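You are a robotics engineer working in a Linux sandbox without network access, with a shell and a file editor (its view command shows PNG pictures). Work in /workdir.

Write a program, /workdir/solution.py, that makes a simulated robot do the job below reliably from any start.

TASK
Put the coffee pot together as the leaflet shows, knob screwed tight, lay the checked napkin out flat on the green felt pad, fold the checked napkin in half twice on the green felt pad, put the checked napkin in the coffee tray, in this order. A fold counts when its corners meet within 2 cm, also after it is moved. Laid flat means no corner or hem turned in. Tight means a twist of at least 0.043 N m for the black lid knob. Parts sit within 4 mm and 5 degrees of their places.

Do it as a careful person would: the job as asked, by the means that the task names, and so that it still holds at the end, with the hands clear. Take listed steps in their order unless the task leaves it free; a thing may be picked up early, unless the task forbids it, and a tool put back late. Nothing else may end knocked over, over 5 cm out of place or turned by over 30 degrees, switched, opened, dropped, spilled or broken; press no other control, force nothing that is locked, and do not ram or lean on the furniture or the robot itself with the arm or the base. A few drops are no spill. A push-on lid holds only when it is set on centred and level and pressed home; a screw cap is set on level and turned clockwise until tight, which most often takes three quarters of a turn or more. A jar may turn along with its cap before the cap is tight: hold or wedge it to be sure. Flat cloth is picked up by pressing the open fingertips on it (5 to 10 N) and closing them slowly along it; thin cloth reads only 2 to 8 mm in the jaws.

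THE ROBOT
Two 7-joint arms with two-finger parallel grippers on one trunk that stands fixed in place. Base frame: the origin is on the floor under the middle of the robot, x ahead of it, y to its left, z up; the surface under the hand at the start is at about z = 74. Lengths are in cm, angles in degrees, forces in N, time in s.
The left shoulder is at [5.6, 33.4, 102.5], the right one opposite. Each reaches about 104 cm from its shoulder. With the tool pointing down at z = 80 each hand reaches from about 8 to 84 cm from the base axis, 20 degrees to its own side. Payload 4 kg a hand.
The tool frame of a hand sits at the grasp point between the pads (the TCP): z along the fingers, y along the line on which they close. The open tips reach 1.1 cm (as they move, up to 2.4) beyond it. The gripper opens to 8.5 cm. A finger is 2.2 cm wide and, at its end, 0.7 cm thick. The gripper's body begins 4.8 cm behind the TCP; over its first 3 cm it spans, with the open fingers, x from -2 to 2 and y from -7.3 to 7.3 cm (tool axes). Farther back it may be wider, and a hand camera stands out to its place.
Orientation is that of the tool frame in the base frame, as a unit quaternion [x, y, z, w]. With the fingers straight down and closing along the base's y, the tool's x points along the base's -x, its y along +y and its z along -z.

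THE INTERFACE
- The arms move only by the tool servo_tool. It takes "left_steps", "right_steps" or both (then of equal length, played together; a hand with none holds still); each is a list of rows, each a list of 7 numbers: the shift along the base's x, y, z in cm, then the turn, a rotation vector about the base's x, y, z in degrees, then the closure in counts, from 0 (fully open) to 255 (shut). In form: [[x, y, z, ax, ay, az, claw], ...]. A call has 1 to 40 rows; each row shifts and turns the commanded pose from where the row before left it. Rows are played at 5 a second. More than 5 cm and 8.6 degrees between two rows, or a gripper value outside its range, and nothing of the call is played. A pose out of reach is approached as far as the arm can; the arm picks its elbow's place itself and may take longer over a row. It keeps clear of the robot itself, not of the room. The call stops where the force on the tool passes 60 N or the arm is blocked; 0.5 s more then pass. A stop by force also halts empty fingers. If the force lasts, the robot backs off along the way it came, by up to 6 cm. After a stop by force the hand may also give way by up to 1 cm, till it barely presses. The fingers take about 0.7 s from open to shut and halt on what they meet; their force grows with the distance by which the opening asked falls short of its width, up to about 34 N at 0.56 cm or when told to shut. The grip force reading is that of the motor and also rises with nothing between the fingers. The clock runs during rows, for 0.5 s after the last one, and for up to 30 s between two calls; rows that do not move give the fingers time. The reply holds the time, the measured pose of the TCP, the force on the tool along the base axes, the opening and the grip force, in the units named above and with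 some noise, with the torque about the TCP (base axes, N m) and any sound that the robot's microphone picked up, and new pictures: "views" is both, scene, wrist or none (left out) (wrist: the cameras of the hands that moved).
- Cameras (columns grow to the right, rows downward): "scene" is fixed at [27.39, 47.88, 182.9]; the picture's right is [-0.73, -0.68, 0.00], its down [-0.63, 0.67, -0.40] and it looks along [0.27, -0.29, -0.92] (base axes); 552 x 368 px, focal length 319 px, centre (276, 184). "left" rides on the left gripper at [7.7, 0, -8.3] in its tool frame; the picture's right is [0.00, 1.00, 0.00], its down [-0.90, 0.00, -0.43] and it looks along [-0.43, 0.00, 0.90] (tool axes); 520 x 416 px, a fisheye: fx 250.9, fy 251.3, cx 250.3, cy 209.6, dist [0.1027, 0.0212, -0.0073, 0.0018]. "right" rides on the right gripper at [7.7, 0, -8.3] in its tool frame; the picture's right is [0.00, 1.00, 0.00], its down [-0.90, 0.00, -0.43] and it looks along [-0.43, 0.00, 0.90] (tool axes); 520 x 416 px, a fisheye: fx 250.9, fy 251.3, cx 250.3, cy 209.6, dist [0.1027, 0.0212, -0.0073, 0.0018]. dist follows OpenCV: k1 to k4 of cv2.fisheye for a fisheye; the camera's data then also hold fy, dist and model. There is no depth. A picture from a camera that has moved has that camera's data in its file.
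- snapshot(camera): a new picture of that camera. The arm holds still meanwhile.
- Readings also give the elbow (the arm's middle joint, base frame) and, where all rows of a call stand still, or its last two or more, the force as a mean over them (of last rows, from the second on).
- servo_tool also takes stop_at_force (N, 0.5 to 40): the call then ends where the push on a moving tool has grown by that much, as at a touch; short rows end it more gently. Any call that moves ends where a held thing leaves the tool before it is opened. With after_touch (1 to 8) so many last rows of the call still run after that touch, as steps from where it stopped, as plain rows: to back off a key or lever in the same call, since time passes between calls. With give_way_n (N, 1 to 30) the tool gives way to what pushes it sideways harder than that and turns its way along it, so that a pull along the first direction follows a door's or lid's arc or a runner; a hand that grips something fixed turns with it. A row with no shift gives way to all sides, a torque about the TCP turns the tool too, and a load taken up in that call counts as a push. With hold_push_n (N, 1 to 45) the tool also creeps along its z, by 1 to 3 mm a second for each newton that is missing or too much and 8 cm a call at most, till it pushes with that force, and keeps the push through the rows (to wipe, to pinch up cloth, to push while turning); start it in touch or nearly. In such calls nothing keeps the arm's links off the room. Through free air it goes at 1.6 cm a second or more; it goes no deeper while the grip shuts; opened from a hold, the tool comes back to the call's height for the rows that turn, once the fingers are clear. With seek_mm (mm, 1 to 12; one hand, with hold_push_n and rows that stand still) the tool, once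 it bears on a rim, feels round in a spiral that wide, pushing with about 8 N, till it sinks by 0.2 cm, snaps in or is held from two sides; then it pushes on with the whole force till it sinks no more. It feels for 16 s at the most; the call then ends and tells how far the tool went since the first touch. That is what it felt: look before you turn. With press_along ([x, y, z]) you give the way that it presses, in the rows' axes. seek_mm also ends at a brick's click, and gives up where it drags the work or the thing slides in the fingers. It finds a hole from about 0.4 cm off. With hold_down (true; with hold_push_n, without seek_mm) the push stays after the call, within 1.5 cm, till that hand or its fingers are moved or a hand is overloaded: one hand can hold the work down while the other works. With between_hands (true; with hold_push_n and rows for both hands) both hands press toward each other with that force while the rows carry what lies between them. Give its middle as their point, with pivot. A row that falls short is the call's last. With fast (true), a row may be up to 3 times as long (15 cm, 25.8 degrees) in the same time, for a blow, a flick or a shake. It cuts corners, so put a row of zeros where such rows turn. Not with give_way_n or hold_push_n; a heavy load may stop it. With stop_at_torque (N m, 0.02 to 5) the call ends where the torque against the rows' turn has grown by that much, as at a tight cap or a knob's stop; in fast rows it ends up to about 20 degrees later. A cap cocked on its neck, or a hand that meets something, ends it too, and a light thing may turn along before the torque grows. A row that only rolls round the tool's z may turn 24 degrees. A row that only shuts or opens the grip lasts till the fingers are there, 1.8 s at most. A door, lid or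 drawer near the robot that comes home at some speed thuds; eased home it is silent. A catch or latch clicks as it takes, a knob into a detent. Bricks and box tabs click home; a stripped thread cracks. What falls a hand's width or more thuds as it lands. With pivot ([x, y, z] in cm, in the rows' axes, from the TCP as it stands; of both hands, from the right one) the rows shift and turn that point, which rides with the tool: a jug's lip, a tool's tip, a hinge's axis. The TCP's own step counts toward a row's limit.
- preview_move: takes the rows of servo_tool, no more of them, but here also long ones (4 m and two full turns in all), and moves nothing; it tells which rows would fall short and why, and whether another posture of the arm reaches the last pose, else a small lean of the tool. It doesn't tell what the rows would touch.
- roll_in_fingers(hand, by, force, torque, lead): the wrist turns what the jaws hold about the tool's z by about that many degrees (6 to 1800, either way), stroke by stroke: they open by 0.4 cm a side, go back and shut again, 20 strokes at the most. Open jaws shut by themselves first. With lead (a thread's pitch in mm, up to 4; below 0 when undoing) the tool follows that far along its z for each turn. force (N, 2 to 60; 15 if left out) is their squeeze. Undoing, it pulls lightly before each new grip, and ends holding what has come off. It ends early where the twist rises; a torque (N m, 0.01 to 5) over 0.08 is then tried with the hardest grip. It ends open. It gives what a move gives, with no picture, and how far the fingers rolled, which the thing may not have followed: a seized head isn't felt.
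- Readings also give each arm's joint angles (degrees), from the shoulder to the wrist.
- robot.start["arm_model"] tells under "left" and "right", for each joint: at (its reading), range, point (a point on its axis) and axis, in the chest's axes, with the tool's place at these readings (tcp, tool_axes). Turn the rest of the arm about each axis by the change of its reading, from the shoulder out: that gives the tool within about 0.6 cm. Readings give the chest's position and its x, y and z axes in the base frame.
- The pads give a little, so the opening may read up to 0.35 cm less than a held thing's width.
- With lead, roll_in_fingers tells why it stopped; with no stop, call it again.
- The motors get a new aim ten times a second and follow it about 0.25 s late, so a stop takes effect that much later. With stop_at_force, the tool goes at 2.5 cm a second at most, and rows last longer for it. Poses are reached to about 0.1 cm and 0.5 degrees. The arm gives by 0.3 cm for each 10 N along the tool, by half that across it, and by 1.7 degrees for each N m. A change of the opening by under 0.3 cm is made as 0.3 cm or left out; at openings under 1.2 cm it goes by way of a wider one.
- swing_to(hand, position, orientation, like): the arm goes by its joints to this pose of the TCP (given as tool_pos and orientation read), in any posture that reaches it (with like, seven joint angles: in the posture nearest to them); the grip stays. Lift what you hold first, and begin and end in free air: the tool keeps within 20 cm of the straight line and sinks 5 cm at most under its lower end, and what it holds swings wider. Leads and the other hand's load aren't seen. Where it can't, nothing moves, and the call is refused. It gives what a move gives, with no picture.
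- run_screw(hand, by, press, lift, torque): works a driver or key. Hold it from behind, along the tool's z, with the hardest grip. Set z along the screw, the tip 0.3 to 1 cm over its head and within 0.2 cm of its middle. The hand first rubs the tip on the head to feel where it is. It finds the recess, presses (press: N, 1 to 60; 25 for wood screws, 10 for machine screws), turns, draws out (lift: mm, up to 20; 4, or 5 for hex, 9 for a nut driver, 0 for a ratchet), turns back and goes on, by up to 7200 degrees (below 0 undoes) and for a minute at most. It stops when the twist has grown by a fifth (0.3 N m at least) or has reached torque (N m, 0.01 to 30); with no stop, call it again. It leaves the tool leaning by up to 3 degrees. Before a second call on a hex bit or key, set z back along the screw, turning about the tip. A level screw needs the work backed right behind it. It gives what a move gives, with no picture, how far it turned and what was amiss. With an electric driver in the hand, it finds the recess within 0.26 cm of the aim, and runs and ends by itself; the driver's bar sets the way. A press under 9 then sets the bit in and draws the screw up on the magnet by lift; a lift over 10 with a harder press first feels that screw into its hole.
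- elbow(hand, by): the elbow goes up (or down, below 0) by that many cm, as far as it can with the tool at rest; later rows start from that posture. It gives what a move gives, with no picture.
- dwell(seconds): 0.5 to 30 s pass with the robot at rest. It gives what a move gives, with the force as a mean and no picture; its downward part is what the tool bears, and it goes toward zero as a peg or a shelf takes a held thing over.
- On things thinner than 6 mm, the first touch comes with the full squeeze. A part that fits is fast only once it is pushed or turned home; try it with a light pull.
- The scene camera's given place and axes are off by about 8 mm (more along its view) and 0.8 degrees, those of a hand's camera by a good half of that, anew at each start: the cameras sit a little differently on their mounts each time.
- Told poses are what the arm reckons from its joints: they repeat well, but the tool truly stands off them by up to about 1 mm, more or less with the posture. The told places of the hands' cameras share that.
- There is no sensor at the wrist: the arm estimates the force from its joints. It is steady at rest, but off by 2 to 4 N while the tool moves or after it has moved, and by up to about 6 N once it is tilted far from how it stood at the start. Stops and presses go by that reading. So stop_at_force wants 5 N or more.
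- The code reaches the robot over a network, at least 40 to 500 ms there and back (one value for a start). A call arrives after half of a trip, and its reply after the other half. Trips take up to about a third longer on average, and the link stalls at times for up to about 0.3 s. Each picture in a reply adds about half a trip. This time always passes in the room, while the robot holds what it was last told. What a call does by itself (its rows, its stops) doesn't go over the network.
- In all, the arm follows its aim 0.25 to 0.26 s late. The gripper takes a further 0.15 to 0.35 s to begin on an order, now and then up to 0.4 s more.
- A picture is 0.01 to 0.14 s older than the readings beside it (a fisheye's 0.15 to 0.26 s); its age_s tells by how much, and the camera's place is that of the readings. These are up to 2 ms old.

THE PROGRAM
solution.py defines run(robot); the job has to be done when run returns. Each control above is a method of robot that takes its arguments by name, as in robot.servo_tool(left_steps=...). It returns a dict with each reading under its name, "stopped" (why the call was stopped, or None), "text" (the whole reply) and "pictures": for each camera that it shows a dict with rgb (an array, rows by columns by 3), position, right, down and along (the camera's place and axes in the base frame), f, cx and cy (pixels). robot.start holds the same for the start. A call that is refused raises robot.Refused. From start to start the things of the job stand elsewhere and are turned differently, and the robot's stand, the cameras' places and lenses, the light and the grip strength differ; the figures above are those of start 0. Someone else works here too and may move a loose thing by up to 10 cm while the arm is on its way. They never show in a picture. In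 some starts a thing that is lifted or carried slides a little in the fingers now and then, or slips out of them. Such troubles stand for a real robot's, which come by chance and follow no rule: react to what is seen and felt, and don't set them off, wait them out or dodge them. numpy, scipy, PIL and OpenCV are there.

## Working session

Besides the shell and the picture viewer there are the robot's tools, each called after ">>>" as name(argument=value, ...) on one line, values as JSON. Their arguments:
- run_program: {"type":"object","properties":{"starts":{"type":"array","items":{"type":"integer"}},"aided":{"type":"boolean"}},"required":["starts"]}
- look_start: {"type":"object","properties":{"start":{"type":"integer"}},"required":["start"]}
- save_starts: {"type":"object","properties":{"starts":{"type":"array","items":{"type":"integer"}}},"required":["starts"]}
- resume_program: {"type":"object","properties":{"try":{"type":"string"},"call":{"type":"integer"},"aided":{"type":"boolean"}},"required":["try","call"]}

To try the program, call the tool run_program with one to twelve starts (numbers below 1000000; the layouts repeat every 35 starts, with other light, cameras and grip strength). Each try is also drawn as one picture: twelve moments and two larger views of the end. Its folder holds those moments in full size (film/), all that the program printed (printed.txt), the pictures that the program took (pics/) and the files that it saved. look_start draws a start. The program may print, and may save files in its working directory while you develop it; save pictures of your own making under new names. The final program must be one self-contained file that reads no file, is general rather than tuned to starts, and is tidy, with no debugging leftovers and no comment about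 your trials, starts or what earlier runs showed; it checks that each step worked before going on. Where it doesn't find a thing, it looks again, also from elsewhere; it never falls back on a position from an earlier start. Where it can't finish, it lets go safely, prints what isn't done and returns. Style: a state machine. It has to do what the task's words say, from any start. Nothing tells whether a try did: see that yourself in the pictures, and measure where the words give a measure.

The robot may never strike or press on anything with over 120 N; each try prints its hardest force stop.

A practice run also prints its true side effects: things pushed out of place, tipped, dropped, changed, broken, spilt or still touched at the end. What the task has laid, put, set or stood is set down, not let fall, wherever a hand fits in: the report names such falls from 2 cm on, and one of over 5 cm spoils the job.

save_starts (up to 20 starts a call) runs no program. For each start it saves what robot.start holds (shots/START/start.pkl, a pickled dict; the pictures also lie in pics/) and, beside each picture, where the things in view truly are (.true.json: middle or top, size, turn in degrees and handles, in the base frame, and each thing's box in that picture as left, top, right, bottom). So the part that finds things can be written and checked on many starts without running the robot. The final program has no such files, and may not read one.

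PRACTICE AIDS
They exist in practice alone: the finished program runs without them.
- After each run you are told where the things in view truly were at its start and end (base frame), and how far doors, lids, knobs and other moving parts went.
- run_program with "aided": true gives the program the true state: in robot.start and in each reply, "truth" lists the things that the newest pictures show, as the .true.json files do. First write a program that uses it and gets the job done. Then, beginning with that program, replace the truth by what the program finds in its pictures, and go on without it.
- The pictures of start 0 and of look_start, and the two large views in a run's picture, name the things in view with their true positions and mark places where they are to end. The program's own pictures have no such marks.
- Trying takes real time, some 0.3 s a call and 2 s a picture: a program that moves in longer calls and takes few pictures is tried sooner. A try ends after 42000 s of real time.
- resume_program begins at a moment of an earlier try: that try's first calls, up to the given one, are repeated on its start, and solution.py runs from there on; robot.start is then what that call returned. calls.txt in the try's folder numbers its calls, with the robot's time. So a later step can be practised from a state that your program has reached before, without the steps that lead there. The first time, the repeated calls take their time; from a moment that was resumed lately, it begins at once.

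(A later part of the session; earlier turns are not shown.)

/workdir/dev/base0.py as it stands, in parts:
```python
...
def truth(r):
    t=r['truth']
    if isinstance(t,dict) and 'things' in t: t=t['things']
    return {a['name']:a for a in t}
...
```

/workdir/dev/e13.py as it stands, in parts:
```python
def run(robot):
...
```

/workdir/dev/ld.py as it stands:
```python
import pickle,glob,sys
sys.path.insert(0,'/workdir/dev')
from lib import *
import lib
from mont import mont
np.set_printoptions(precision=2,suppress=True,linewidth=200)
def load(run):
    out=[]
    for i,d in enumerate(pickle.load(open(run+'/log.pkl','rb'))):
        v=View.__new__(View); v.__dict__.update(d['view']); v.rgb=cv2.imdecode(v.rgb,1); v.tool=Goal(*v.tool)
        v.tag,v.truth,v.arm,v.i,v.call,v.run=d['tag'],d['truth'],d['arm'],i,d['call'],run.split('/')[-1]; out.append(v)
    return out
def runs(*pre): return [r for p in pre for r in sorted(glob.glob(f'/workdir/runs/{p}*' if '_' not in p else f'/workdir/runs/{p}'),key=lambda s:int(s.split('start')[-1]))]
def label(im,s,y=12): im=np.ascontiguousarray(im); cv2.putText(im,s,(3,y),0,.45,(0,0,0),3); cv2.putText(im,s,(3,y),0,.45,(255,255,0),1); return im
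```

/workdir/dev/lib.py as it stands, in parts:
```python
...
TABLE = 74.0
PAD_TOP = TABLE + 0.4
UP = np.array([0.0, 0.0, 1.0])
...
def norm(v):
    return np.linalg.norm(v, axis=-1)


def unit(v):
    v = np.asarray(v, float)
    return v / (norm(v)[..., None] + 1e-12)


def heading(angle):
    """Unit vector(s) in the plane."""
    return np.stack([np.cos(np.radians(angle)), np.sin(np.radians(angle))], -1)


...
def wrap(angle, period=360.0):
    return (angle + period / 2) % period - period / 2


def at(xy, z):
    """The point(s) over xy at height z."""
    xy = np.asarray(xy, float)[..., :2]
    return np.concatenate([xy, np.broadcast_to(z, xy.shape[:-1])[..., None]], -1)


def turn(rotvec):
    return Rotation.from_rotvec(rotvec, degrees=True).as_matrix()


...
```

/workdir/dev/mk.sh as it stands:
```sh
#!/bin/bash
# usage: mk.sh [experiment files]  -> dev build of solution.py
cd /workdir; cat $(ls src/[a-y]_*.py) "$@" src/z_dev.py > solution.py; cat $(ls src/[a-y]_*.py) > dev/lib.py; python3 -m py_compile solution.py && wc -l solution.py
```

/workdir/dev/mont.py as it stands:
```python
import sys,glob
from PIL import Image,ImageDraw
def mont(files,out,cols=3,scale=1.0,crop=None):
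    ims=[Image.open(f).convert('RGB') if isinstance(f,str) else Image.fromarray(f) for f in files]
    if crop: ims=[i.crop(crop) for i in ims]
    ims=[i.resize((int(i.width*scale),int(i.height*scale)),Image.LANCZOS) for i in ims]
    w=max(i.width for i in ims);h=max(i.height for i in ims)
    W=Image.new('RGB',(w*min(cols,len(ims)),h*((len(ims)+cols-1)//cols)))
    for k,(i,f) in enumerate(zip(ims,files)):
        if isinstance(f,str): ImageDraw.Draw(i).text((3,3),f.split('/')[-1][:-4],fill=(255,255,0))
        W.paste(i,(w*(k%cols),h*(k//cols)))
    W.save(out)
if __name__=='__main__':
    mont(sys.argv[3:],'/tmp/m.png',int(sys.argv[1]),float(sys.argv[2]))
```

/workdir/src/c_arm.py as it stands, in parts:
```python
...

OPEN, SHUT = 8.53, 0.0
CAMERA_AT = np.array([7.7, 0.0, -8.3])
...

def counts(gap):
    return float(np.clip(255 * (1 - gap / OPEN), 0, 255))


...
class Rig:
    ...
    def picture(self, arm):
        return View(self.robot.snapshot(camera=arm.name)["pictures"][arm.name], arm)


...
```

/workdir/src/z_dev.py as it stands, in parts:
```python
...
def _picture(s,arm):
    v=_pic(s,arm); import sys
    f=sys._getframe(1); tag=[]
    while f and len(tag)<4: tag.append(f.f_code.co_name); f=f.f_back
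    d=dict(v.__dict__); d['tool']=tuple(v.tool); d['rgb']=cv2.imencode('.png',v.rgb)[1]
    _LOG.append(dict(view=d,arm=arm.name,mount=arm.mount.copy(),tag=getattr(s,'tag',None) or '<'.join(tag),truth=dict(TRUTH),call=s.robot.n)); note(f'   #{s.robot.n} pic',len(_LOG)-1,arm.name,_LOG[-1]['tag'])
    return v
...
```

View /tmp/m.png

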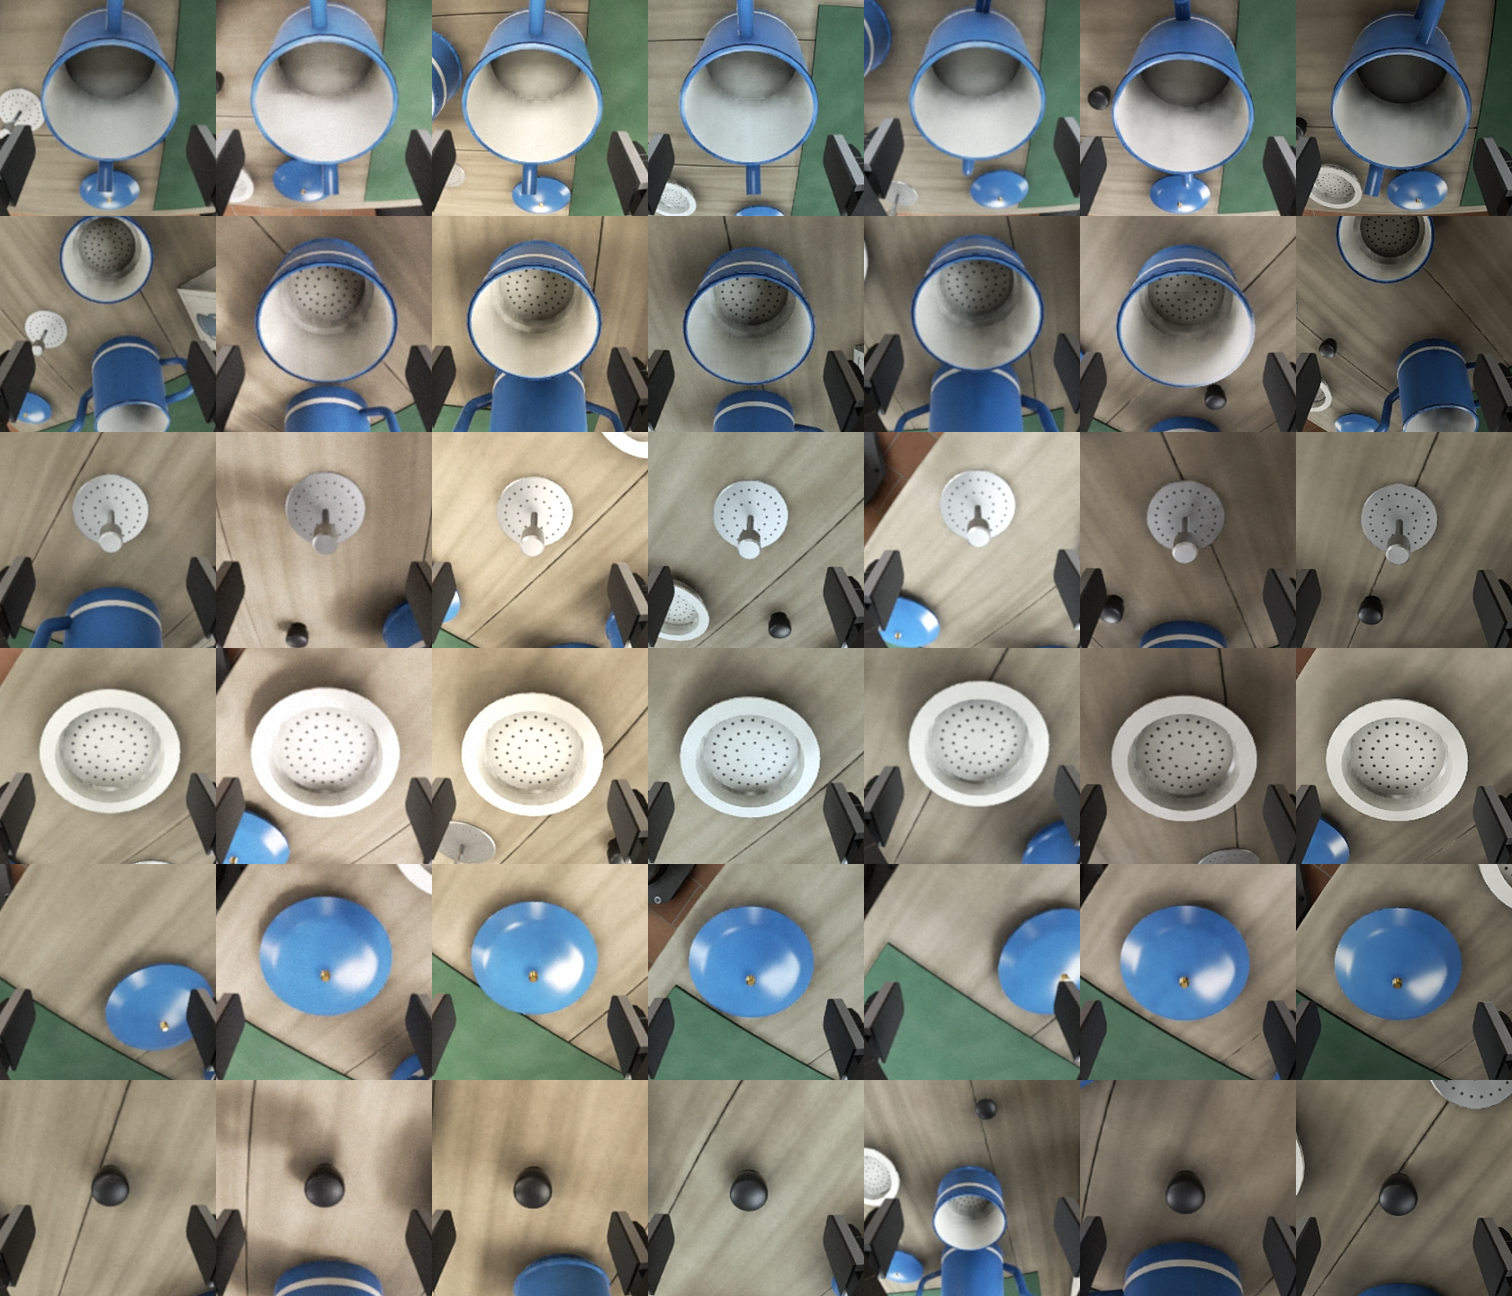

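View /tmp/m2.png

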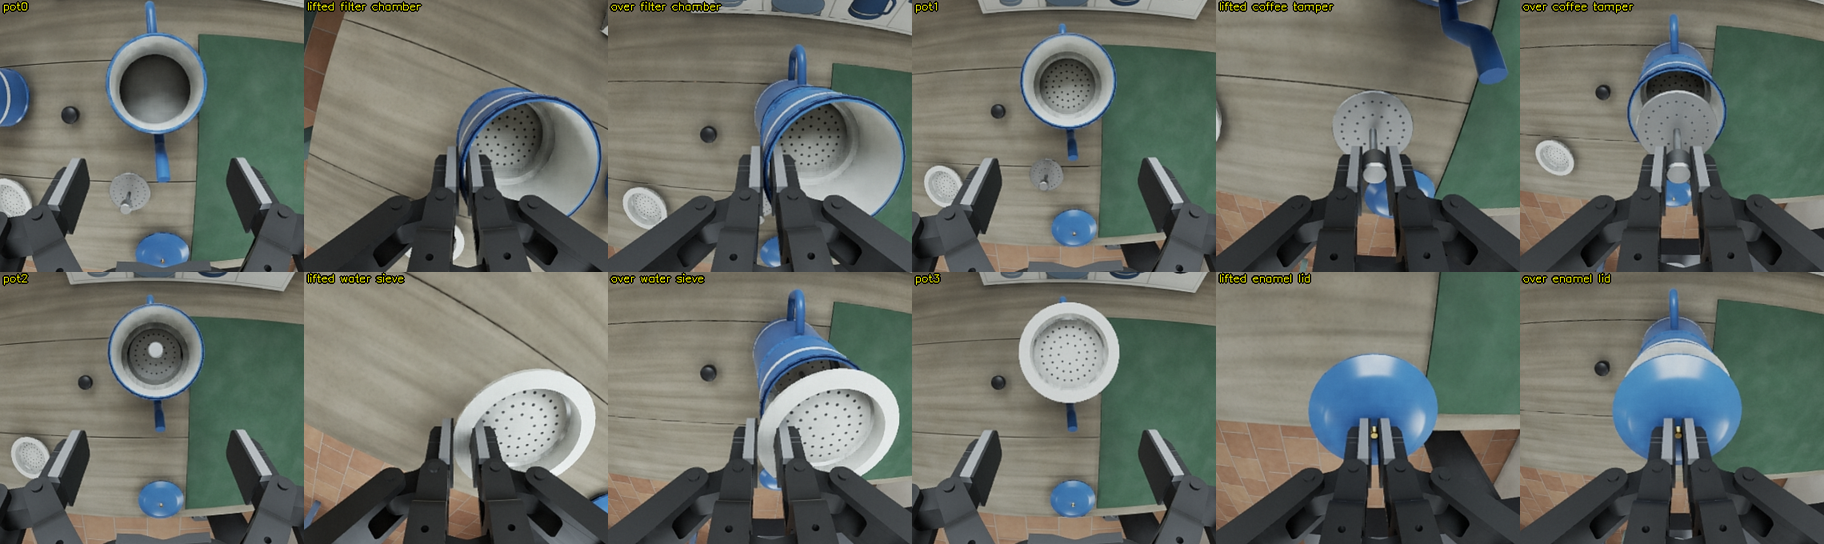

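```bash
cd /workdir/src
cat > b_view.py <<'E'


# ---------------------------------------------------------------- the hand and its camera

OPEN, SHUT = 8.53, 0.0
CAMERA_AT = np.array([7.7, 0.0, -8.3])

Goal = namedtuple("Goal", "pos axes gap", defaults=(None, None, None))


def tip_length(gap):
    """How far the fingertips reach beyond the TCP: they swing on links of 5.7 cm."""
    return 2.4 - 5.715 + np.sqrt(5.715 ** 2 - (gap / 2 - 0.62) ** 2)


def box_points(xs, ys, zs, count=3):
    return np.array(list(itertools.product(*(np.linspace(*span, count) for span in (xs, ys, zs)))))


def gripper_solids(gap, count=3):
    """Convex pieces of the gripper as points in the tool frame: body, fingertips, fingers and links."""
    half, tip = gap / 2, tip_length(gap)
    solids = [box_points((-3.2, 3.2), (-4.0, 4.0), (-12.0, -7.0), count)]
    for side in ([1, 1, 1], [1, -1, 1]):
        knuckle = box_points((-1.5, 1.5), (half, half + 3.0), (tip - 5.8, tip - 4.2), count)
        solids += [side * box_points((-1.1, 1.1), (half, half + 0.8), (tip - 4.0, tip), count),
                   side * np.r_[box_points((-1.1, 1.1), (half, half + 1.4), (tip - 2.5, tip - 1.5), count), knuckle],
                   side * np.r_[box_points((-2.0, 2.0), (0.6, 6.8), (-9.5, -8.0), count), knuckle]]
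    return solids


class View:
    """A picture from a hand's fisheye camera, with the correction of that camera's mount."""

    def __init__(self, picture, arm):
        self.rgb = np.ascontiguousarray(picture["rgb"], np.uint8)
        self.focal = np.array([picture["f"], picture["fy"]])
        self.middle = np.array([picture["cx"], picture["cy"]]) - 0.5
        self.lens = np.r_[np.array(picture["dist"])[::-1], 1.0]
        u, _, v = np.linalg.svd(np.c_[picture["right"], picture["down"], picture["along"]])
        self.told = np.array(picture["position"], float), u @ v
        self.tool = Goal(arm.pos, arm.axes, arm.gap)
        self.remount(arm.mount)
        self.mask_hand(4 if arm.mount.any() else 20)

    def remount(self, mount):
        """mount: shift (cm) and turn (degrees) of the camera from its told place, in its own axes."""
        origin, axes = self.told
        self.origin, self.axes = origin + axes @ mount[:3], axes @ turn(mount[3:])

    def mask_hand(self, margin):
        """Marks the pixels that show the room and not the camera's own gripper."""
        self.free = np.zeros(self.rgb.shape[:2], np.uint8)
        cv2.circle(self.free, tuple(map(int, self.middle)), int(1.17 * self.focal[0]), 1, -1)
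        for solid in gripper_solids(self.tool.gap, 4):
            hull = cv2.convexHull(self.project(self.tool.pos + solid @ self.tool.axes.T).astype(np.int32))
            cv2.fillConvexPoly(self.free, hull, 0)
            cv2.polylines(self.free, [hull], True, 0, 2 * margin)

    def project(self, points):
        local = (np.asarray(points, float) - self.origin) @ self.axes
        off_axis = norm(local[..., :2]) + 1e-9
        angle = np.minimum(np.arctan2(off_axis, local[..., 2]), 1.5)
        radius = angle * np.polyval(self.lens, angle ** 2)
        return local[..., :2] * (radius / off_axis)[..., None] * self.focal + self.middle

    def rays(self, pixels):
        flat = (np.asarray(pixels, float) - self.middle) / self.focal
        angles = np.linspace(0, 1.5, 1500)
        angle = np.interp(norm(flat), angles * np.polyval(self.lens, angles ** 2), angles)
        return np.concatenate([unit(flat) * np.sin(angle)[..., None], np.cos(angle)[..., None]], -1) @ self.axes.T

    def on_plane(self, pixels, z):
        rays = self.rays(pixels)
        return self.origin + rays * ((z - self.origin[2]) / rays[..., 2])[..., None]

    def colours(self, points):
        """The colours at a two-dimensional array of points, and which of them are in sight."""
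        pixels = self.project(points).astype(np.float32)
        rgb = cv2.remap(self.rgb.astype(np.float32), pixels, None, cv2.INTER_LINEAR, borderMode=cv2.BORDER_REPLICATE)
        return rgb, cv2.remap(self.free, pixels, None, cv2.INTER_NEAREST) > 0


class Chart:
    """A square raster over the table: rows run along x, columns along y."""

    def __init__(self, centre, half, cell):
        self.cell = cell
        self.corner = np.asarray(centre, float)[:2] - half
        self.xy = self.place(np.moveaxis(np.indices((int(2 * half / cell) + 1,) * 2), 0, -1))

    def place(self, index):
        return self.corner + np.asarray(index) * self.cell

    def read(self, layer, xy):
        """A layer's values at the given places; zero beyond the chart."""
        index = (np.asarray(xy)[..., :2] - self.corner) / self.cell
        values = ndimage.map_coordinates(np.asarray(layer, np.float32), index.reshape(-1, 2).T, order=1)
        return values.reshape(index.shape[:-1])

    def blur(self, layer, sigma):
        return cv2.GaussianBlur(np.asarray(layer, np.float32), (0, 0), sigma / self.cell)

    def depth(self, mask):
        """How far inside the mask each cell lies."""
        return self.cell * cv2.distanceTransform(mask.astype(np.uint8), cv2.DIST_L2, 5)

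    def peak(self, layer):
        index = np.unravel_index(np.argmax(layer), layer.shape)
        return self.place(index), float(layer[index])


def lightness(rgb):
    return np.log(rgb.mean(-1) + 15)


def blueness(rgb):
    return (rgb[..., 2] - rgb[..., 0]) / (rgb[..., 2] + rgb[..., 0] + 30)


def greenness(rgb):
    return (rgb[..., 1] - np.maximum(rgb[..., 0], rgb[..., 2] * 0.9)) / (rgb[..., 1] + 20)


def largest(mask):
    labels, count = ndimage.label(mask)
    return labels == 1 + np.argmax(np.bincount(labels.ravel(), minlength=2)[1:]) if count else mask


def falling_edges(view, points, outward, reach, feature, least):
    """Pixels where the feature drops most along short lines through the points, and which lines have one."""
    offsets = np.linspace(-reach, reach, 41)
    rgb, seen = view.colours(points[:, None] + offsets[:, None] * outward[:, None])
    pixel = norm(points.mean(0) - view.origin) / view.focal[0]
    sigma = max(0.8 * pixel / (offsets[1] - offsets[0]), 0.7)
    drop = -2.5 * sigma * ndimage.gaussian_filter1d(feature(rgb), sigma, axis=1, order=1, mode="nearest")
    best = np.argmax(drop[:, 1:-1], 1) + 1
    before, top, after = (drop[np.arange(len(best)), best + k] for k in (-1, 0, 1))
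    fine = best + np.clip(0.5 * (after - before) / np.maximum(2 * top - before - after, 1e-9), -1, 1)
    found = seen.all(1) & (top > least) & (top >= before) & (top >= after)
    return view.project(points + np.interp(fine, range(41), offsets)[:, None] * outward), found
E
cat > d_table.py <<'E'


# ---------------------------------------------------------------- the pad and the tray

class Rectangle(namedtuple("Rectangle", "centre yaw size")):
    """An upright rectangle on the table; size is along yaw and across it."""

    @classmethod
    def around(cls, xy):
        centre, size, yaw = cv2.minAreaRect(np.asarray(xy, np.float32))
        swapped = round((yaw - wrap(yaw, 90)) / 90) % 2
        return cls(np.array(centre), wrap(yaw, 90), np.array(size[::-1] if swapped else size))

    @property
    def axes(self):
        return heading(np.array([self.yaw, self.yaw + 90]))

    def place(self, local):
        return self.centre + np.asarray(local) @ self.axes

    def beyond(self, xy):
        """How far places lie outside; negative inside."""
        return (np.abs((np.asarray(xy)[..., :2] - self.centre) @ self.axes.T) - self.size / 2).max(-1)

    def sides(self, count):
        """Points along the four sides, and the outward direction at each."""
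        normals = np.repeat(heading(np.arange(4) * 90), count, 0)
        along = np.tile(np.linspace(-0.88, 0.88, count), 4)[:, None] * normals[:, ::-1]
        return self.place((normals + along) * self.size / 2), normals @ self.axes


def find_pad(view):
    """The green patch on the table, roughly, or None."""
    chart = Chart(view.on_plane(view.middle, PAD_TOP), 60, 0.4)
    rgb, seen = view.colours(at(chart.xy, PAD_TOP))
    green = largest(chart.depth(seen & (chart.blur(greenness(rgb), 0.4) > 0.1)) > 1.0)
    if green.sum() * chart.cell ** 2 < 300:
        return None
    return Rectangle.around(chart.xy[chart.depth(~green) < 1.0])


def calibrate(views, pad):
    """Fits a camera's mount and the pad to the pad's edges as seen with the hand turned several ways.

    Returns the mount, the pad and the typical misfit.
    """
    def rectangle(state):
        return Rectangle(state[6:8], state[8], state[9:])

    def misfit(state, edges):
        gaps = []
        for view, pixels in zip(views, edges):
            view.remount(state[:6])
            gaps.append(rectangle(state).beyond(view.on_plane(pixels, PAD_TOP)))
        return np.concatenate(gaps + [0.1 * state[:6]])

    state = np.r_[np.zeros(6), pad.centre, pad.yaw, pad.size]
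    for reach in (2.0, 1.0, 0.7):
        points, outward = rectangle(state).sides(40)
        edges = []
        for view in views:
            view.remount(state[:6])
            pixels, found = falling_edges(view, at(points, PAD_TOP), at(outward, 0), reach,
                                          lambda rgb: rgb[..., 1] - rgb[..., 0], 6)
            beside, _ = view.colours(at(points[:, None] + outward[:, None] * [[-reach], [reach]], PAD_TOP))
            edges.append(pixels[found & (greenness(beside[:, 0]) > 0.08) & (blueness(beside[:, 1]) < 0.1)])
        fit = least_squares(misfit, state, args=(edges,), loss="cauchy", f_scale=reach / 8)
        state = fit.x
    return state[:6], rectangle(state), np.median(np.abs(fit.fun)) if len(fit.fun) > 150 else np.inf
E
python3 - <<'E'
s=open('c_arm.py').read()
a=s.index('OPEN, SHUT'); b=s.index('def counts')
open('c_arm.py','w').write(s[:a]+s[b:])
s=open('z_dev.py').read()
s=s.replace("d['tool']=tuple(v.tool);","d['tool']=tuple(v.tool); d.pop('free');")
open('z_dev.py','w').write(s)
s=open('../dev/ld.py').read()
s=s.replace("v.tool=Goal(*v.tool)","v.tool=Goal(*v.tool); v.mount=d['mount']; v.mask_hand(4 if d['mount'].any() else 20)")
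s+='''
def loadcal(run):
    V=load(run); M=pickle.load(open('/workdir/dev/mounts.pkl','rb'))
    for v in V:
        if not v.mount.any(): v.remount(M[run.split('start')[-1],v.arm][0]); v.mask_hand(4)
    return V
def disp(a): return np.ascontiguousarray(np.clip(a,0,255).astype(np.uint8)[::-1,::-1])
'''
open('../dev/ld.py','w').write(s)
E
cd ../dev; ./mk.sh dev/e13.py; cat > t_cal.py <<'E'
from ld import *
import time
M={};ims=[]
for r in runs('015','019'):
    V=load(r)
    for h in('left','right'):
        vs=[v for v in V if v.tag=='cal' and v.arm==h]; t=time.time()
        p0=find_pad(vs[0]); m,p,e=calibrate(vs,p0); tp=np.array(vs[0].truth['green felt pad']['top'][:2])
        M[r.split('start')[-1],h]=m,tuple(p)
        print(r[-7:],h[0],m,p.centre-tp,round(p.yaw,2),p.size,round(e,3))
    v=vs[1]; v.mask_hand(4); im=v.rgb.copy(); im[v.free==0,0]=200; ims.append(im)
pickle.dump(M,open('mounts.pkl','wb'))
for v in loadcal(runs('015')[1]):
    if v.tag.startswith('lifted'): im=v.rgb.copy(); im[v.free==0,0]=200; ims.insert(0,im)
mont(ims[2:8],'/tmp/m.png',3,.8)
E
python3 t_cal.py
```

```text
469 solution.py
_start0 l [ 0.12 -0.12 -0.07  0.13 -0.15 -0.22] [ 0.   -0.01] 0.09 [38.96 38.46] 0.015
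_start0 r [-0.22 -0.29  0.18  0.31 -0.31  0.17] [ 0.13 -0.1 ] 0.02 [38.86 38.34] 0.017
_start2 l [-0.42 -0.31  0.26 -0.19 -0.05  0.09] [-0.03 -0.11] -0.15 [38.76 38.24] 0.016
_start2 r [ 0.19 -0.09 -0.39  0.12  0.36 -0.46] [-0.04 -0.09] -0.09 [38.66 38.17] 0.02
_start1 l [-0.12  0.08  0.05  0.28 -0.46  0.2 ] [ 0.   -0.04] -0.16 [38.53 38.03] 0.028
_start1 r [ 0.22  0.19  0.36 -0.14 -0.27 -0.15] [ 0.09 -0.08] -0.11 [38.84 38.35] 0.021
_start3 l [-0.32 -0.07 -0.14 -0.06  0.09 -0.26] [-0.    0.07] -0.07 [38.89 38.42] 0.02
_start3 r [ 0.14  0.14  0.03  0.17 -0.34 -0.15] [ 0.02 -0.15] 0.04 [39.15 38.65] 0.02
_start4 l [ 0.03 -0.1   0.56 -0.3  -0.49 -0.04] [ 0.02 -0.08] 0.06 [38.91 38.42] 0.034
_start4 r [-0.16  0.29 -0.9   0.19  0.33  0.28] [ 0.05 -0.07] 0.01 [38.85 38.36] 0.021
_start5 l [ 0.18 -0.42 -0.13  0.31  0.   -0.29] [-0.07  0.01] -0.26 [38.56 38.07] 0.02
_start5 r [ 0.11  0.45 -0.05  0.12  0.04  0.95] [0.11 0.02] -0.69 [38.96 38.44] 0.018
_start7 l [ 0.63 -0.25  0.04 -0.26 -0.44 -0.3 ] [-0.03 -0.05] 0.03 [38.76 38.27] 0.019
_start7 r [ 0.2   0.06 -0.37  0.2  -0.51 -0.19] [-0.12 -0.13] -0.15 [38.8  38.32] 0.024
_start8 l [-0.33 -0.49 -0.5   0.17 -0.42  0.75] [-0.04 -0.08] -0.07 [38.83 38.38] 0.039
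_start8 r [ 0.12  0.39 -0.41 -0.42  0.   -0.1 ] [-0.05 -0.02] -0.05 [38.79 38.29] 0.016
start11 l [ 0.27 -0.44 -0.45 -0.05  0.42 -0.13] [ 0.07 -0.06] -0.1 [39.03 38.53] 0.023
start11 r [-0.2   0.37 -0.45  0.1   0.37  0.23] [ 0.05 -0.02] -0.1 [39.01 38.48] 0.026
start13 l [ 0.32 -0.43  0.07  0.49  0.27 -0.27] [-0.04 -0.17] -0.08 [38.82 38.3 ] 0.016
start13 r [ 0.4  -0.01  0.69 -0.19 -0.33 -0.13] [-0.08 -0.05] -0.05 [38.95 38.45] 0.025
start15 l [-0.03  0.35 -0.3  -0.33 -0.98  0.26] [ 0.03 -0.06] 0.08 [38.79 38.32] 0.028
start15 r [ 0.31 -0.06  0.18 -0.16  0.48 -0.56] [-0.06 -0.09] 0.45 [38.52 38.03] 0.03
start16 l [ 0.48 -0.17 -0.63  0.43 -0.17 -0.05] [-0.09 -0.15] -0.05 [38.69 38.18] 0.026
start16 r [ 0.38 -0.18 -0.12  0.18 -0.27  0.02] [-0.03 -0.1 ] -0.13 [38.49 37.97] 0.027
start17 l [-0.06 -0.37  0.53  0.47  0.41 -0.34] [ 0.09 -0.03] 0.47 [38.65 38.14] 0.025
start17 r [ 0.09 -0.23  0.4   0.33 -0.06  0.1 ] [ 0.01 -0.12] 0.15 [38.7  38.19] 0.022
start19 l [ 0.08  0.14 -0.81 -0.04  0.12 -0.11] [0.04 0.07] -0.06 [38.63 38.15] 0.028
start19 r [ 0.21 -0.28 -1.43 -0.56 -0.26 -0.17] [-0.05  0.05] 0.27 [38.95 38.46] 0.015
```

View /tmp/m.png

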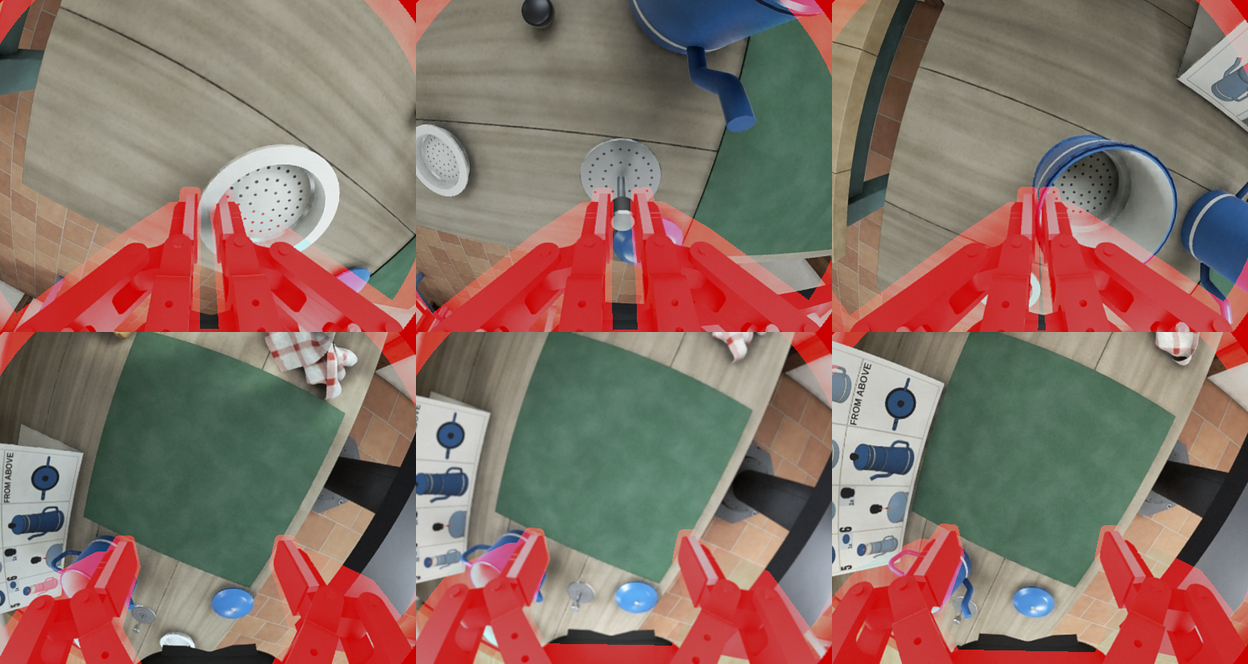

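```bash
cd /workdir/src
cat > e_parts.py <<'E'


# ---------------------------------------------------------------- the parts of the pot

def paleness(rgb):
    return -blueness(rgb)


def darkness(rgb):
    return -0.3 * lightness(rgb)


def coolness(rgb):
    """White enamel and bare metal are less warm than the wood, and mostly lighter."""
    return 3 * blueness(rgb) + 0.5 * lightness(rgb)


# All parts are round. Each is known by one circle, across which a feature of the colour drops outward.
Ring = namedtuple("Ring", "radius height feature")
# The jaws, open by gap, take a part at this radius and this deep below its top, and then read width.
Grasp = namedtuple("Grasp", "radius depth gap width")
# seat is the height of the part's foot over the table once it is in place.
Part = namedtuple("Part", "name radius height seat ring grasp")

POT = Part("pot", 5.5, 12.0, 0.0, Ring(4.2, 11.9, paleness), Grasp(4.4, 2.0, 3.0, 0.5))
CHAMBER = Part("filter chamber", 4.6, 8.0, 10.6, Ring(4.15, 7.9, paleness), Grasp(4.25, 2.2, 3.0, 0.5))
TAMPER = Part("tamper", 3.3, 5.5, 11.0, Ring(3.3, 0.15, coolness), Grasp(0.0, 1.5, 3.2, 1.6))
SIEVE = Part("water sieve", 4.6, 1.9, 17.0, Ring(4.6, 1.8, coolness), Grasp(4.0, 1.3, 3.2, 1.1))
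LID = Part("lid", 4.6, 3.1, 18.0, Ring(4.6, 1.1, blueness), Grasp(0.0, 0.7, 2.5, 0.55))
KNOB = Part("knob", 1.3, 2.3, 20.5, Ring(1.3, 1.7, darkness), Grasp(0.0, 1.3, 4.5, 2.55))
LEAFLET = (CHAMBER, TAMPER, SIEVE, LID, KNOB)

Sighting = namedtuple("Sighting", "foot axis quality")


def ring_map(view, chart, ring, foot_z):
    """For each place: how well the ring fits there (up to 1), and how much of it is in sight."""
    rgb, seen = view.colours(at(chart.xy, foot_z + ring.height))
    slope = np.stack(np.gradient(chart.blur(ring.feature(rgb), 0.12), chart.cell), -1)
    slope *= (seen / (norm(slope) + 0.15))[..., None]
    reach = int(ring.radius / chart.cell) + 3
    offsets = chart.cell * (np.moveaxis(np.indices((2 * reach + 1,) * 2), 0, -1) - reach)
    band = np.exp(-0.5 * ((norm(offsets) - ring.radius) / 0.12) ** 2)
    band /= band.sum()
    fit = -sum(cv2.filter2D(slope[..., k], -1, band * unit(offsets)[..., k]) for k in range(2))
    return fit, cv2.filter2D(seen.astype(np.float32), -1, band)


def face_fits(view, chart, part, foot_z):
    """For each place: whether what lies within the part's ring has the part's colour (0 to 1)."""
    rgb, _ = view.colours(at(chart.xy, foot_z + part.ring.height))
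    blue = chart.blur(blueness(rgb) > 0.17, part.ring.radius / 2)
    if part is LID:
        return np.clip(2 * blue, 0, 1)
    fits = np.clip(1.5 - 2.5 * blue, 0, 1)
    if part is KNOB:
        light = lightness(rgb)
        fits *= np.clip((chart.blur(light, 2.5) - chart.blur(light, 0.6)) / 0.3, 0, 1)
    return fits


def find_part(views, part, centre, half, foot_z=TABLE, allowed=None):
    """The place near centre where the upright part shows best in the views, and how well."""
    chart = Chart(centre, half + part.ring.radius + 1, 0.15)
    total, weight = 0.0, 0.0
    for view in views:
        fit, seen = ring_map(view, chart, part.ring, foot_z)
        steepness = np.clip(-unit(at(chart.xy, foot_z + part.ring.height) - view.origin)[..., 2], 0, 1) ** 2
        total = total + steepness * fit * face_fits(view, chart, part, foot_z)
        weight = weight + steepness * seen
    score = total / np.maximum(weight, 0.6) * (np.abs(chart.xy - centre[:2]).max(-1) <= half)
    return chart.peak(score if allowed is None else score * allowed(chart.xy))


def fit_ring(view, ring, foot, axis=UP, loose=False):
    """Refines where a part stands; if loose, also its height and tilt. Quality is the share of the ring that fits."""
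    def pose(state):
        return foot + ring.height * axis + state[:3], unit(axis + at(state[3:], 0))

    def misfit(state, rays):
        centre, normal = pose(state)
        hits = view.origin + rays * ((centre - view.origin) @ normal / (rays @ normal))[:, None]
        return np.r_[norm(hits - centre) - ring.radius, stiffness * state]

    stiffness = np.array([0.03, 0.03, 0.03, 0.3, 0.3] if loose else [0.01, 0.01, 30, 300, 300])
    state, quality = np.zeros(5), 0.0
    for reach in (0.5, 0.3):
        centre, normal = pose(state)
        outward = unit(np.cross(at(heading(np.arange(0, 360, 4)), 0), normal))
        points = centre + ring.radius * outward
        pixels, found = falling_edges(view, points, outward, reach, ring.feature, 0.04)
        if found.sum() < 15:
            return Sighting(foot, axis, 0.0)
        fit = least_squares(misfit, state, args=(view.rays(pixels[found]),), loss="soft_l1", f_scale=0.03)
        state = fit.x
        quality = (np.abs(fit.fun[:-5]) < 0.12).sum() / max(view.colours(points[None])[1].sum(), 30)
    centre, normal = pose(state)
    return Sighting(centre - ring.height * normal, normal, quality)
E
cd ../dev; ./mk.sh dev/e13.py; cat > t_parts.py <<'E'
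from ld import *
import time
N={POT:'blue enamel pot',CHAMBER:'filter chamber',TAMPER:'coffee tamper',SIEVE:'water sieve',LID:'enamel lid',KNOB:'black lid knob'}
def tr(v,p):
    t=v.truth[N[p]]; return np.array(t['centre'][:2])+(p is POT)*.4*heading(t['yaw'])
if __name__=='__main__':
  for r in runs('015','019'):
    V=loadcal(r); S=[v for v in V if v.tag=='survey']; pad=np.array(S[0].truth['green felt pad']['top'][:2]); out=[]
    t=time.time()
    for p in N:
        c,s=find_part(S,p,pad+[0,38],28); T=tr(S[-1],p); c2,s2=find_part(S,p,pad+[0,38],28,allowed=lambda xy:norm(xy-T)>1.5)
        out.append(f'{p.name[-5:]} {norm(c-T):.1f} {s:.2f}/{s2:.2f}')
    print(r[-7:],*out,round(time.time()-t,1))
E
python3 t_parts.py
```

```text
567 solution.py
_start0 pot 0.1 0.65/0.19 amber 0.0 0.44/0.32 amper 0.1 0.83/0.43 sieve 0.1 0.85/0.34 lid 0.0 0.70/0.35 knob 0.2 0.63/0.36 2.5
_start2 pot 0.3 0.65/0.21 amber 0.2 0.39/0.32 amper 0.1 0.72/0.28 sieve 0.1 0.84/0.28 lid 0.1 0.70/0.34 knob 0.1 0.59/0.39 2.2
_start1 pot 0.2 0.64/0.18 amber 20.2 0.33/0.33 amper 0.1 0.82/0.35 sieve 0.1 0.84/0.38 lid 0.2 0.75/0.35 knob 0.3 0.56/0.55 2.3
_start3 pot 0.1 0.68/0.21 amber 0.1 0.42/0.32 amper 0.1 0.81/0.37 sieve 0.2 0.86/0.40 lid 0.2 0.68/0.37 knob 0.1 0.62/0.39 2.2
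_start4 pot 0.2 0.64/0.19 amber 0.1 0.34/0.29 amper 0.1 0.63/0.36 sieve 0.1 0.81/0.34 lid 0.1 0.75/0.30 knob 0.1 0.64/0.40 2.2
_start5 pot 0.3 0.62/0.22 amber 19.8 0.31/0.31 amper 0.1 0.78/0.33 sieve 0.1 0.81/0.33 lid 0.2 0.75/0.34 knob 0.1 0.60/0.53 2.1
_start7 pot 0.2 0.66/0.21 amber 15.2 0.35/0.35 amper 0.1 0.74/0.37 sieve 0.1 0.86/0.29 lid 0.1 0.67/0.37 knob 0.2 0.59/0.42 2.2
_start8 pot 0.2 0.63/0.24 amber 0.1 0.39/0.33 amper 0.2 0.81/0.31 sieve 0.1 0.85/0.24 lid 0.0 0.75/0.39 knob 0.1 0.59/0.39 2.2
start11 pot 0.2 0.63/0.23 amber 0.2 0.39/0.26 amper 0.1 0.63/0.29 sieve 0.1 0.84/0.26 lid 0.1 0.72/0.34 knob 0.2 0.64/0.40 2.3
start13 pot 0.1 0.67/0.20 amber 0.3 0.50/0.25 amper 0.4 0.67/0.29 sieve 0.1 0.85/0.24 lid 0.0 0.76/0.30 knob 0.2 0.51/0.39 2.2
start15 pot 0.3 0.66/0.24 amber 0.1 0.41/0.32 amper 0.1 0.56/0.29 sieve 0.1 0.83/0.31 lid 0.1 0.69/0.35 knob 0.6 0.44/0.37 2.3
start16 pot 0.2 0.64/0.21 amber 0.1 0.37/0.27 amper 0.3 0.76/0.40 sieve 0.1 0.82/0.39 lid 0.1 0.68/0.25 knob 0.3 0.57/0.39 2.3
start17 pot 0.4 0.67/0.18 amber 0.2 0.31/0.28 amper 0.1 0.85/0.32 sieve 0.1 0.85/0.25 lid 0.3 0.76/0.36 knob 0.1 0.45/0.39 2.5
start19 pot 0.2 0.61/0.19 amber 15.2 0.32/0.32 amper 0.0 0.78/0.30 sieve 0.1 0.85/0.35 lid 0.0 0.79/0.40 knob 0.2 0.57/0.39 2.5
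```

```bash
cd /workdir/dev; cat > /tmp/a.py <<'E'
import sys;sys.path.insert(0,'/workdir/dev')
from t_parts import *
rs=np.arange(3.7,4.95,.1); print(rs)
P={}
R=[loadcal(r) for r in runs('019')]
for V in R:
    for v in V:
        for p in (POT,CHAMBER):
            if v.tag in('survey','hover '+N[p]):
                rgb,seen=v.colours(at(tr(v,p)+heading(np.arange(0,360,5))[:,None]*rs[:,None],74+p.ring.height))
                if seen.all(): P.setdefault((p.name,v.tag[:5]),[]).append([blueness(rgb).mean(0),lightness(rgb).mean(0)-5])
for k,a in P.items(): print(k);print(np.mean(a,0))
for p in N:
    E=[]
    for V in R:
        v=[v for v in V if v.tag=='hover '+N[p]][0]; T=tr(v,p)
        c,s=find_part([v],p,T+[.03,.07],3); a=fit_ring(v,p.ring,at(c,74)); b=fit_ring(v,p.ring,at(c,74),loose=True)
        A=v.tool.axes[:2,:2]
        E.append([s,*((a.foot[:2]-T)@A),a.quality,*((b.foot[:2]-T)@A),b.foot[2]-74,*(np.degrees(b.axis[:2])@A),b.quality])
    print(p.name,'\n mean',np.mean(E,0),'\n std ',np.std(E,0),'min',np.min(E,0)[[0,4,10]])
E
python3 /tmp/a.py
```

```text
[3.7 3.8 3.9 4.  4.1 4.2 4.3 4.4 4.5 4.6 4.7 4.8 4.9]
('pot', 'surve')
[[-0.02 -0.    0.02  0.05  0.1   0.15  0.19  0.22  0.22  0.2   0.17  0.14  0.12]
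 [-0.09 -0.07 -0.04 -0.01  0.03  0.04  0.02 -0.05 -0.13 -0.2  -0.26 -0.29 -0.3 ]]
('filter chamber', 'surve')
[[-0.03 -0.01  0.01  0.05  0.09  0.13  0.15  0.12  0.07  0.02 -0.01 -0.03 -0.04]
 [ 0.16  0.18  0.21  0.2   0.13 -0.   -0.12 -0.16 -0.15 -0.14 -0.14 -0.14 -0.14]]
('pot', 'hover')
[[-0.02 -0.02 -0.02  0.01  0.06  0.13  0.19  0.23  0.22  0.16  0.1   0.07  0.05]
 [ 0.03  0.04  0.06  0.09  0.16  0.18  0.11 -0.03 -0.12 -0.12 -0.12 -0.14 -0.14]]
('filter chamber', 'hover')
[[-0.04 -0.03 -0.02  0.02  0.11  0.22  0.25  0.19  0.08  0.01 -0.02 -0.04 -0.04]
 [ 0.1   0.12  0.15  0.15  0.05 -0.2  -0.41 -0.43 -0.31 -0.25 -0.24 -0.22 -0.22]]Traceback (most recent call last):
  File "/tmp/a.py", line 20, in <module>
    print(p.name,'\n mean',np.mean(E,0),'\n std ',np.std(E,0),'min',np.min(E,0)[[0,4,10]])
                                                                    ~~~~~~~~~~~^^^^^^^^^^
IndexError: index 10 is out of bounds for axis 0 with size 10
```

```bash
cd /workdir/src; python3 - <<'E'
s=open('e_parts.py').read()
s=s.replace('''def paleness(rgb):
    return -blueness(rgb)''','''def paleness(rgb):
    return 0.15 * lightness(rgb) - blueness(rgb)''')
s=s.replace("Ring(4.15, 7.9","Ring(4.12, 7.9")
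a=s.index('def find_part'); b=s.index('def fit_ring')
s=s[:a]+s[b:]+'''

def find_part(views, part, centre, half, foot_z=TABLE, others=()):
    """The best sighting of the upright part within half of centre, clear of others, given as (part, foot)."""
    chart = Chart(centre, half + part.ring.radius + 1, 0.15)
    total, weights = 0.0, []
    for view in views:
        fit, seen = ring_map(view, chart, part.ring, foot_z)
        steepness = np.clip(-unit(at(chart.xy, foot_z + part.ring.height) - view.origin)[..., 2], 0, 1) ** 2
        total = total + steepness * fit * face_fits(view, chart, part, foot_z)
        weights.append(steepness * seen)
    score = total / np.maximum(sum(weights), 0.6) * (np.abs(chart.xy - centre[:2]).max(-1) <= half)
    for other, foot in others:
        score *= norm(chart.xy - foot[:2]) > other.radius + part.radius - 1
    sightings = []
    for _ in range(4):
        place, value = chart.peak(score)
        score *= norm(chart.xy - place) > 1
        view = views[np.argmax([chart.read(weight, place) for weight in weights])]
        sighting = fit_ring(view, part.ring, at(place, foot_z))
        sightings.append(sighting._replace(quality=sighting.quality * value))
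    return max(sightings, key=lambda sighting: sighting.quality)
'''
open('e_parts.py','w').write(s)
E
cd ../dev; ./mk.sh dev/e13.py; python3 - <<'E'
s=open('t_parts.py').read()
a=s.index('    for p in N:')
s=s[:a]+'''    O=[]
    for p in (POT,LID,CHAMBER,SIEVE,TAMPER,KNOB):
        a=find_part(S,p,pad+[0,38],28,others=O); T=tr(S[-1],p); b=find_part(S,p,pad+[0,38],28,others=O+[(p._replace(radius=3-p.radius),T)]); O.append((p,a.foot))
        out.append(f'{p.name[-5:]} {norm(a.foot[:2]-T):.1f} {a.quality:.2f}/{b.quality:.2f}')
    print(r[-7:],*out)
'''
open('t_parts.py','w').write(s)
E
python3 t_parts.py; cat > t_close.py <<'E'
from t_parts import *
R=[loadcal(r) for r in runs('019')]
for p in N:
    E=[]
    for V in R:
        v=[v for v in V if v.tag=='hover '+N[p]][0]; T=tr(v,p)
        if norm(v.tool.pos-at(T,78+p.height))>2: continue
        a=find_part([v],p,T+[.03,.07],3); b=fit_ring(v,p.ring,a.foot,loose=True)
        A=v.tool.axes[:2,:2]
        E.append([*((a.foot[:2]-T)@A),a.quality,*((b.foot[:2]-T)@A),b.foot[2]-74,*(np.degrees(b.axis[:2])@A),b.quality])
    print(p.name,'\n mean',np.mean(E,0),'\n std ',np.std(E,0),'min',np.min(E,0)[[2,8]])
E
python3 t_close.py
```

```text
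576 solution.py
_start0 pot 0.2 0.56/0.05 lid 0.0 0.53/0.10 amber 0.1 0.57/0.06 sieve 0.0 0.81/0.09 amper 0.1 0.82/0.10 knob 0.1 0.56/0.16
_start2 pot 0.2 0.40/0.07 lid 0.1 0.52/0.09 amber 0.1 0.41/0.07 sieve 0.0 0.80/0.12 amper 0.1 0.64/0.17 knob 0.0 0.59/0.16
_start1 pot 0.1 0.57/0.05 lid 0.1 0.75/0.10 amber 0.0 0.42/0.06 sieve 0.1 0.84/0.13 amper 0.1 0.82/0.10 knob 0.1 0.55/0.19
_start3 pot 0.1 0.56/0.07 lid 0.1 0.62/0.15 amber 0.1 0.54/0.07 sieve 0.1 0.82/0.13 amper 0.1 0.81/0.12 knob 0.1 0.62/0.12
_start4 pot 0.3 0.52/0.04 lid 0.0 0.73/0.09 amber 0.1 0.16/0.08 sieve 0.0 0.70/0.05 amper 0.1 0.54/0.09 knob 0.1 0.64/0.17
_start5 pot 0.1 0.41/0.04 lid 0.2 0.71/0.07 amber 0.0 0.47/0.05 sieve 0.1 0.78/0.12 amper 0.0 0.78/0.12 knob 0.1 0.60/0.29
_start7 pot 0.2 0.45/0.07 lid 0.0 0.64/0.03 amber 0.0 0.46/0.05 sieve 0.0 0.83/0.08 amper 0.1 0.73/0.10 knob 0.0 0.59/0.18
_start8 pot 0.2 0.50/0.05 lid 0.1 0.73/0.14 amber 0.1 0.56/0.05 sieve 0.1 0.31/0.11 amper 0.2 0.67/0.08 knob 0.1 0.55/0.16
start11 pot 0.3 0.58/0.07 lid 0.0 0.57/0.13 amber 0.2 0.33/0.06 sieve 0.1 0.66/0.11 amper 0.0 0.56/0.07 knob 0.1 0.64/0.22
start13 pot 0.1 0.52/0.06 lid 0.0 0.76/0.15 amber 0.2 0.64/0.05 sieve 0.1 0.85/0.09 amper 0.2 0.61/0.06 knob 0.1 0.41/0.19
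start15 pot 0.4 0.62/0.06 lid 0.1 0.59/0.04 amber 0.1 0.55/0.07 sieve 0.0 0.68/0.14 amper 0.1 0.40/0.05 knob 0.1 0.30/0.17
start16 pot 0.2 0.56/0.05 lid 0.1 0.55/0.10 amber 0.1 0.53/0.05 sieve 0.1 0.82/0.12 amper 0.2 0.73/0.17 knob 0.3 0.42/0.18
start17 pot 0.4 0.52/0.05 lid 0.3 0.74/0.04 amber 0.1 0.50/0.06 sieve 0.1 0.76/0.07 amper 0.1 0.85/0.05 knob 0.1 0.39/0.17
start19 pot 0.2 0.37/0.06 lid 0.1 0.78/0.11 amber 0.1 0.27/0.07 sieve 0.1 0.85/0.13 amper 0.1 0.78/0.14 knob 0.1 0.57/0.16
pot 
 mean [-0.14 -0.02  0.58 -0.08  0.07  0.15  0.49 -0.51  0.83] 
 std  [0.11 0.1  0.07 0.23 0.08 0.08 1.55 0.42 0.09] min [0.45 0.72]
filter chamber 
 mean [-0.06 -0.01  0.53  0.11  0.04  0.2  -0.26 -0.42  0.97] 
 std  [0.07 0.07 0.1  0.12 0.06 0.12 0.73 0.37 0.06] min [0.37 0.8 ]
tamper 
 mean [-0.02 -0.02  0.65 -0.03 -0.04 -0.05 -0.2  -1.75  0.89] 
 std  [0.07 0.05 0.03 0.09 0.05 0.18 1.35 1.01 0.01] min [0.6  0.87]
water sieve 
 mean [ 0.   -0.01  0.84  0.06 -0.01  0.15  0.68 -0.22  1.  ] 
 std  [0.07 0.08 0.02 0.08 0.08 0.12 0.2  0.13 0.  ] min [0.78 1.  ]
lid 
 mean [-0.02 -0.02  0.72  0.06 -0.02  0.15  0.51 -0.33  1.  ] 
 std  [0.06 0.04 0.12 0.07 0.04 0.13 0.23 0.74 0.  ] min [0.43 0.99]
knob 
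 mean [-0.06 -0.02  0.36 -0.38  0.08  0.6  24.72 -3.22  0.93] 
 std  [ 0.08  0.05  0.08  0.18  0.48  0.37  2.6  17.31  0.05] min [0.23 0.86]
```

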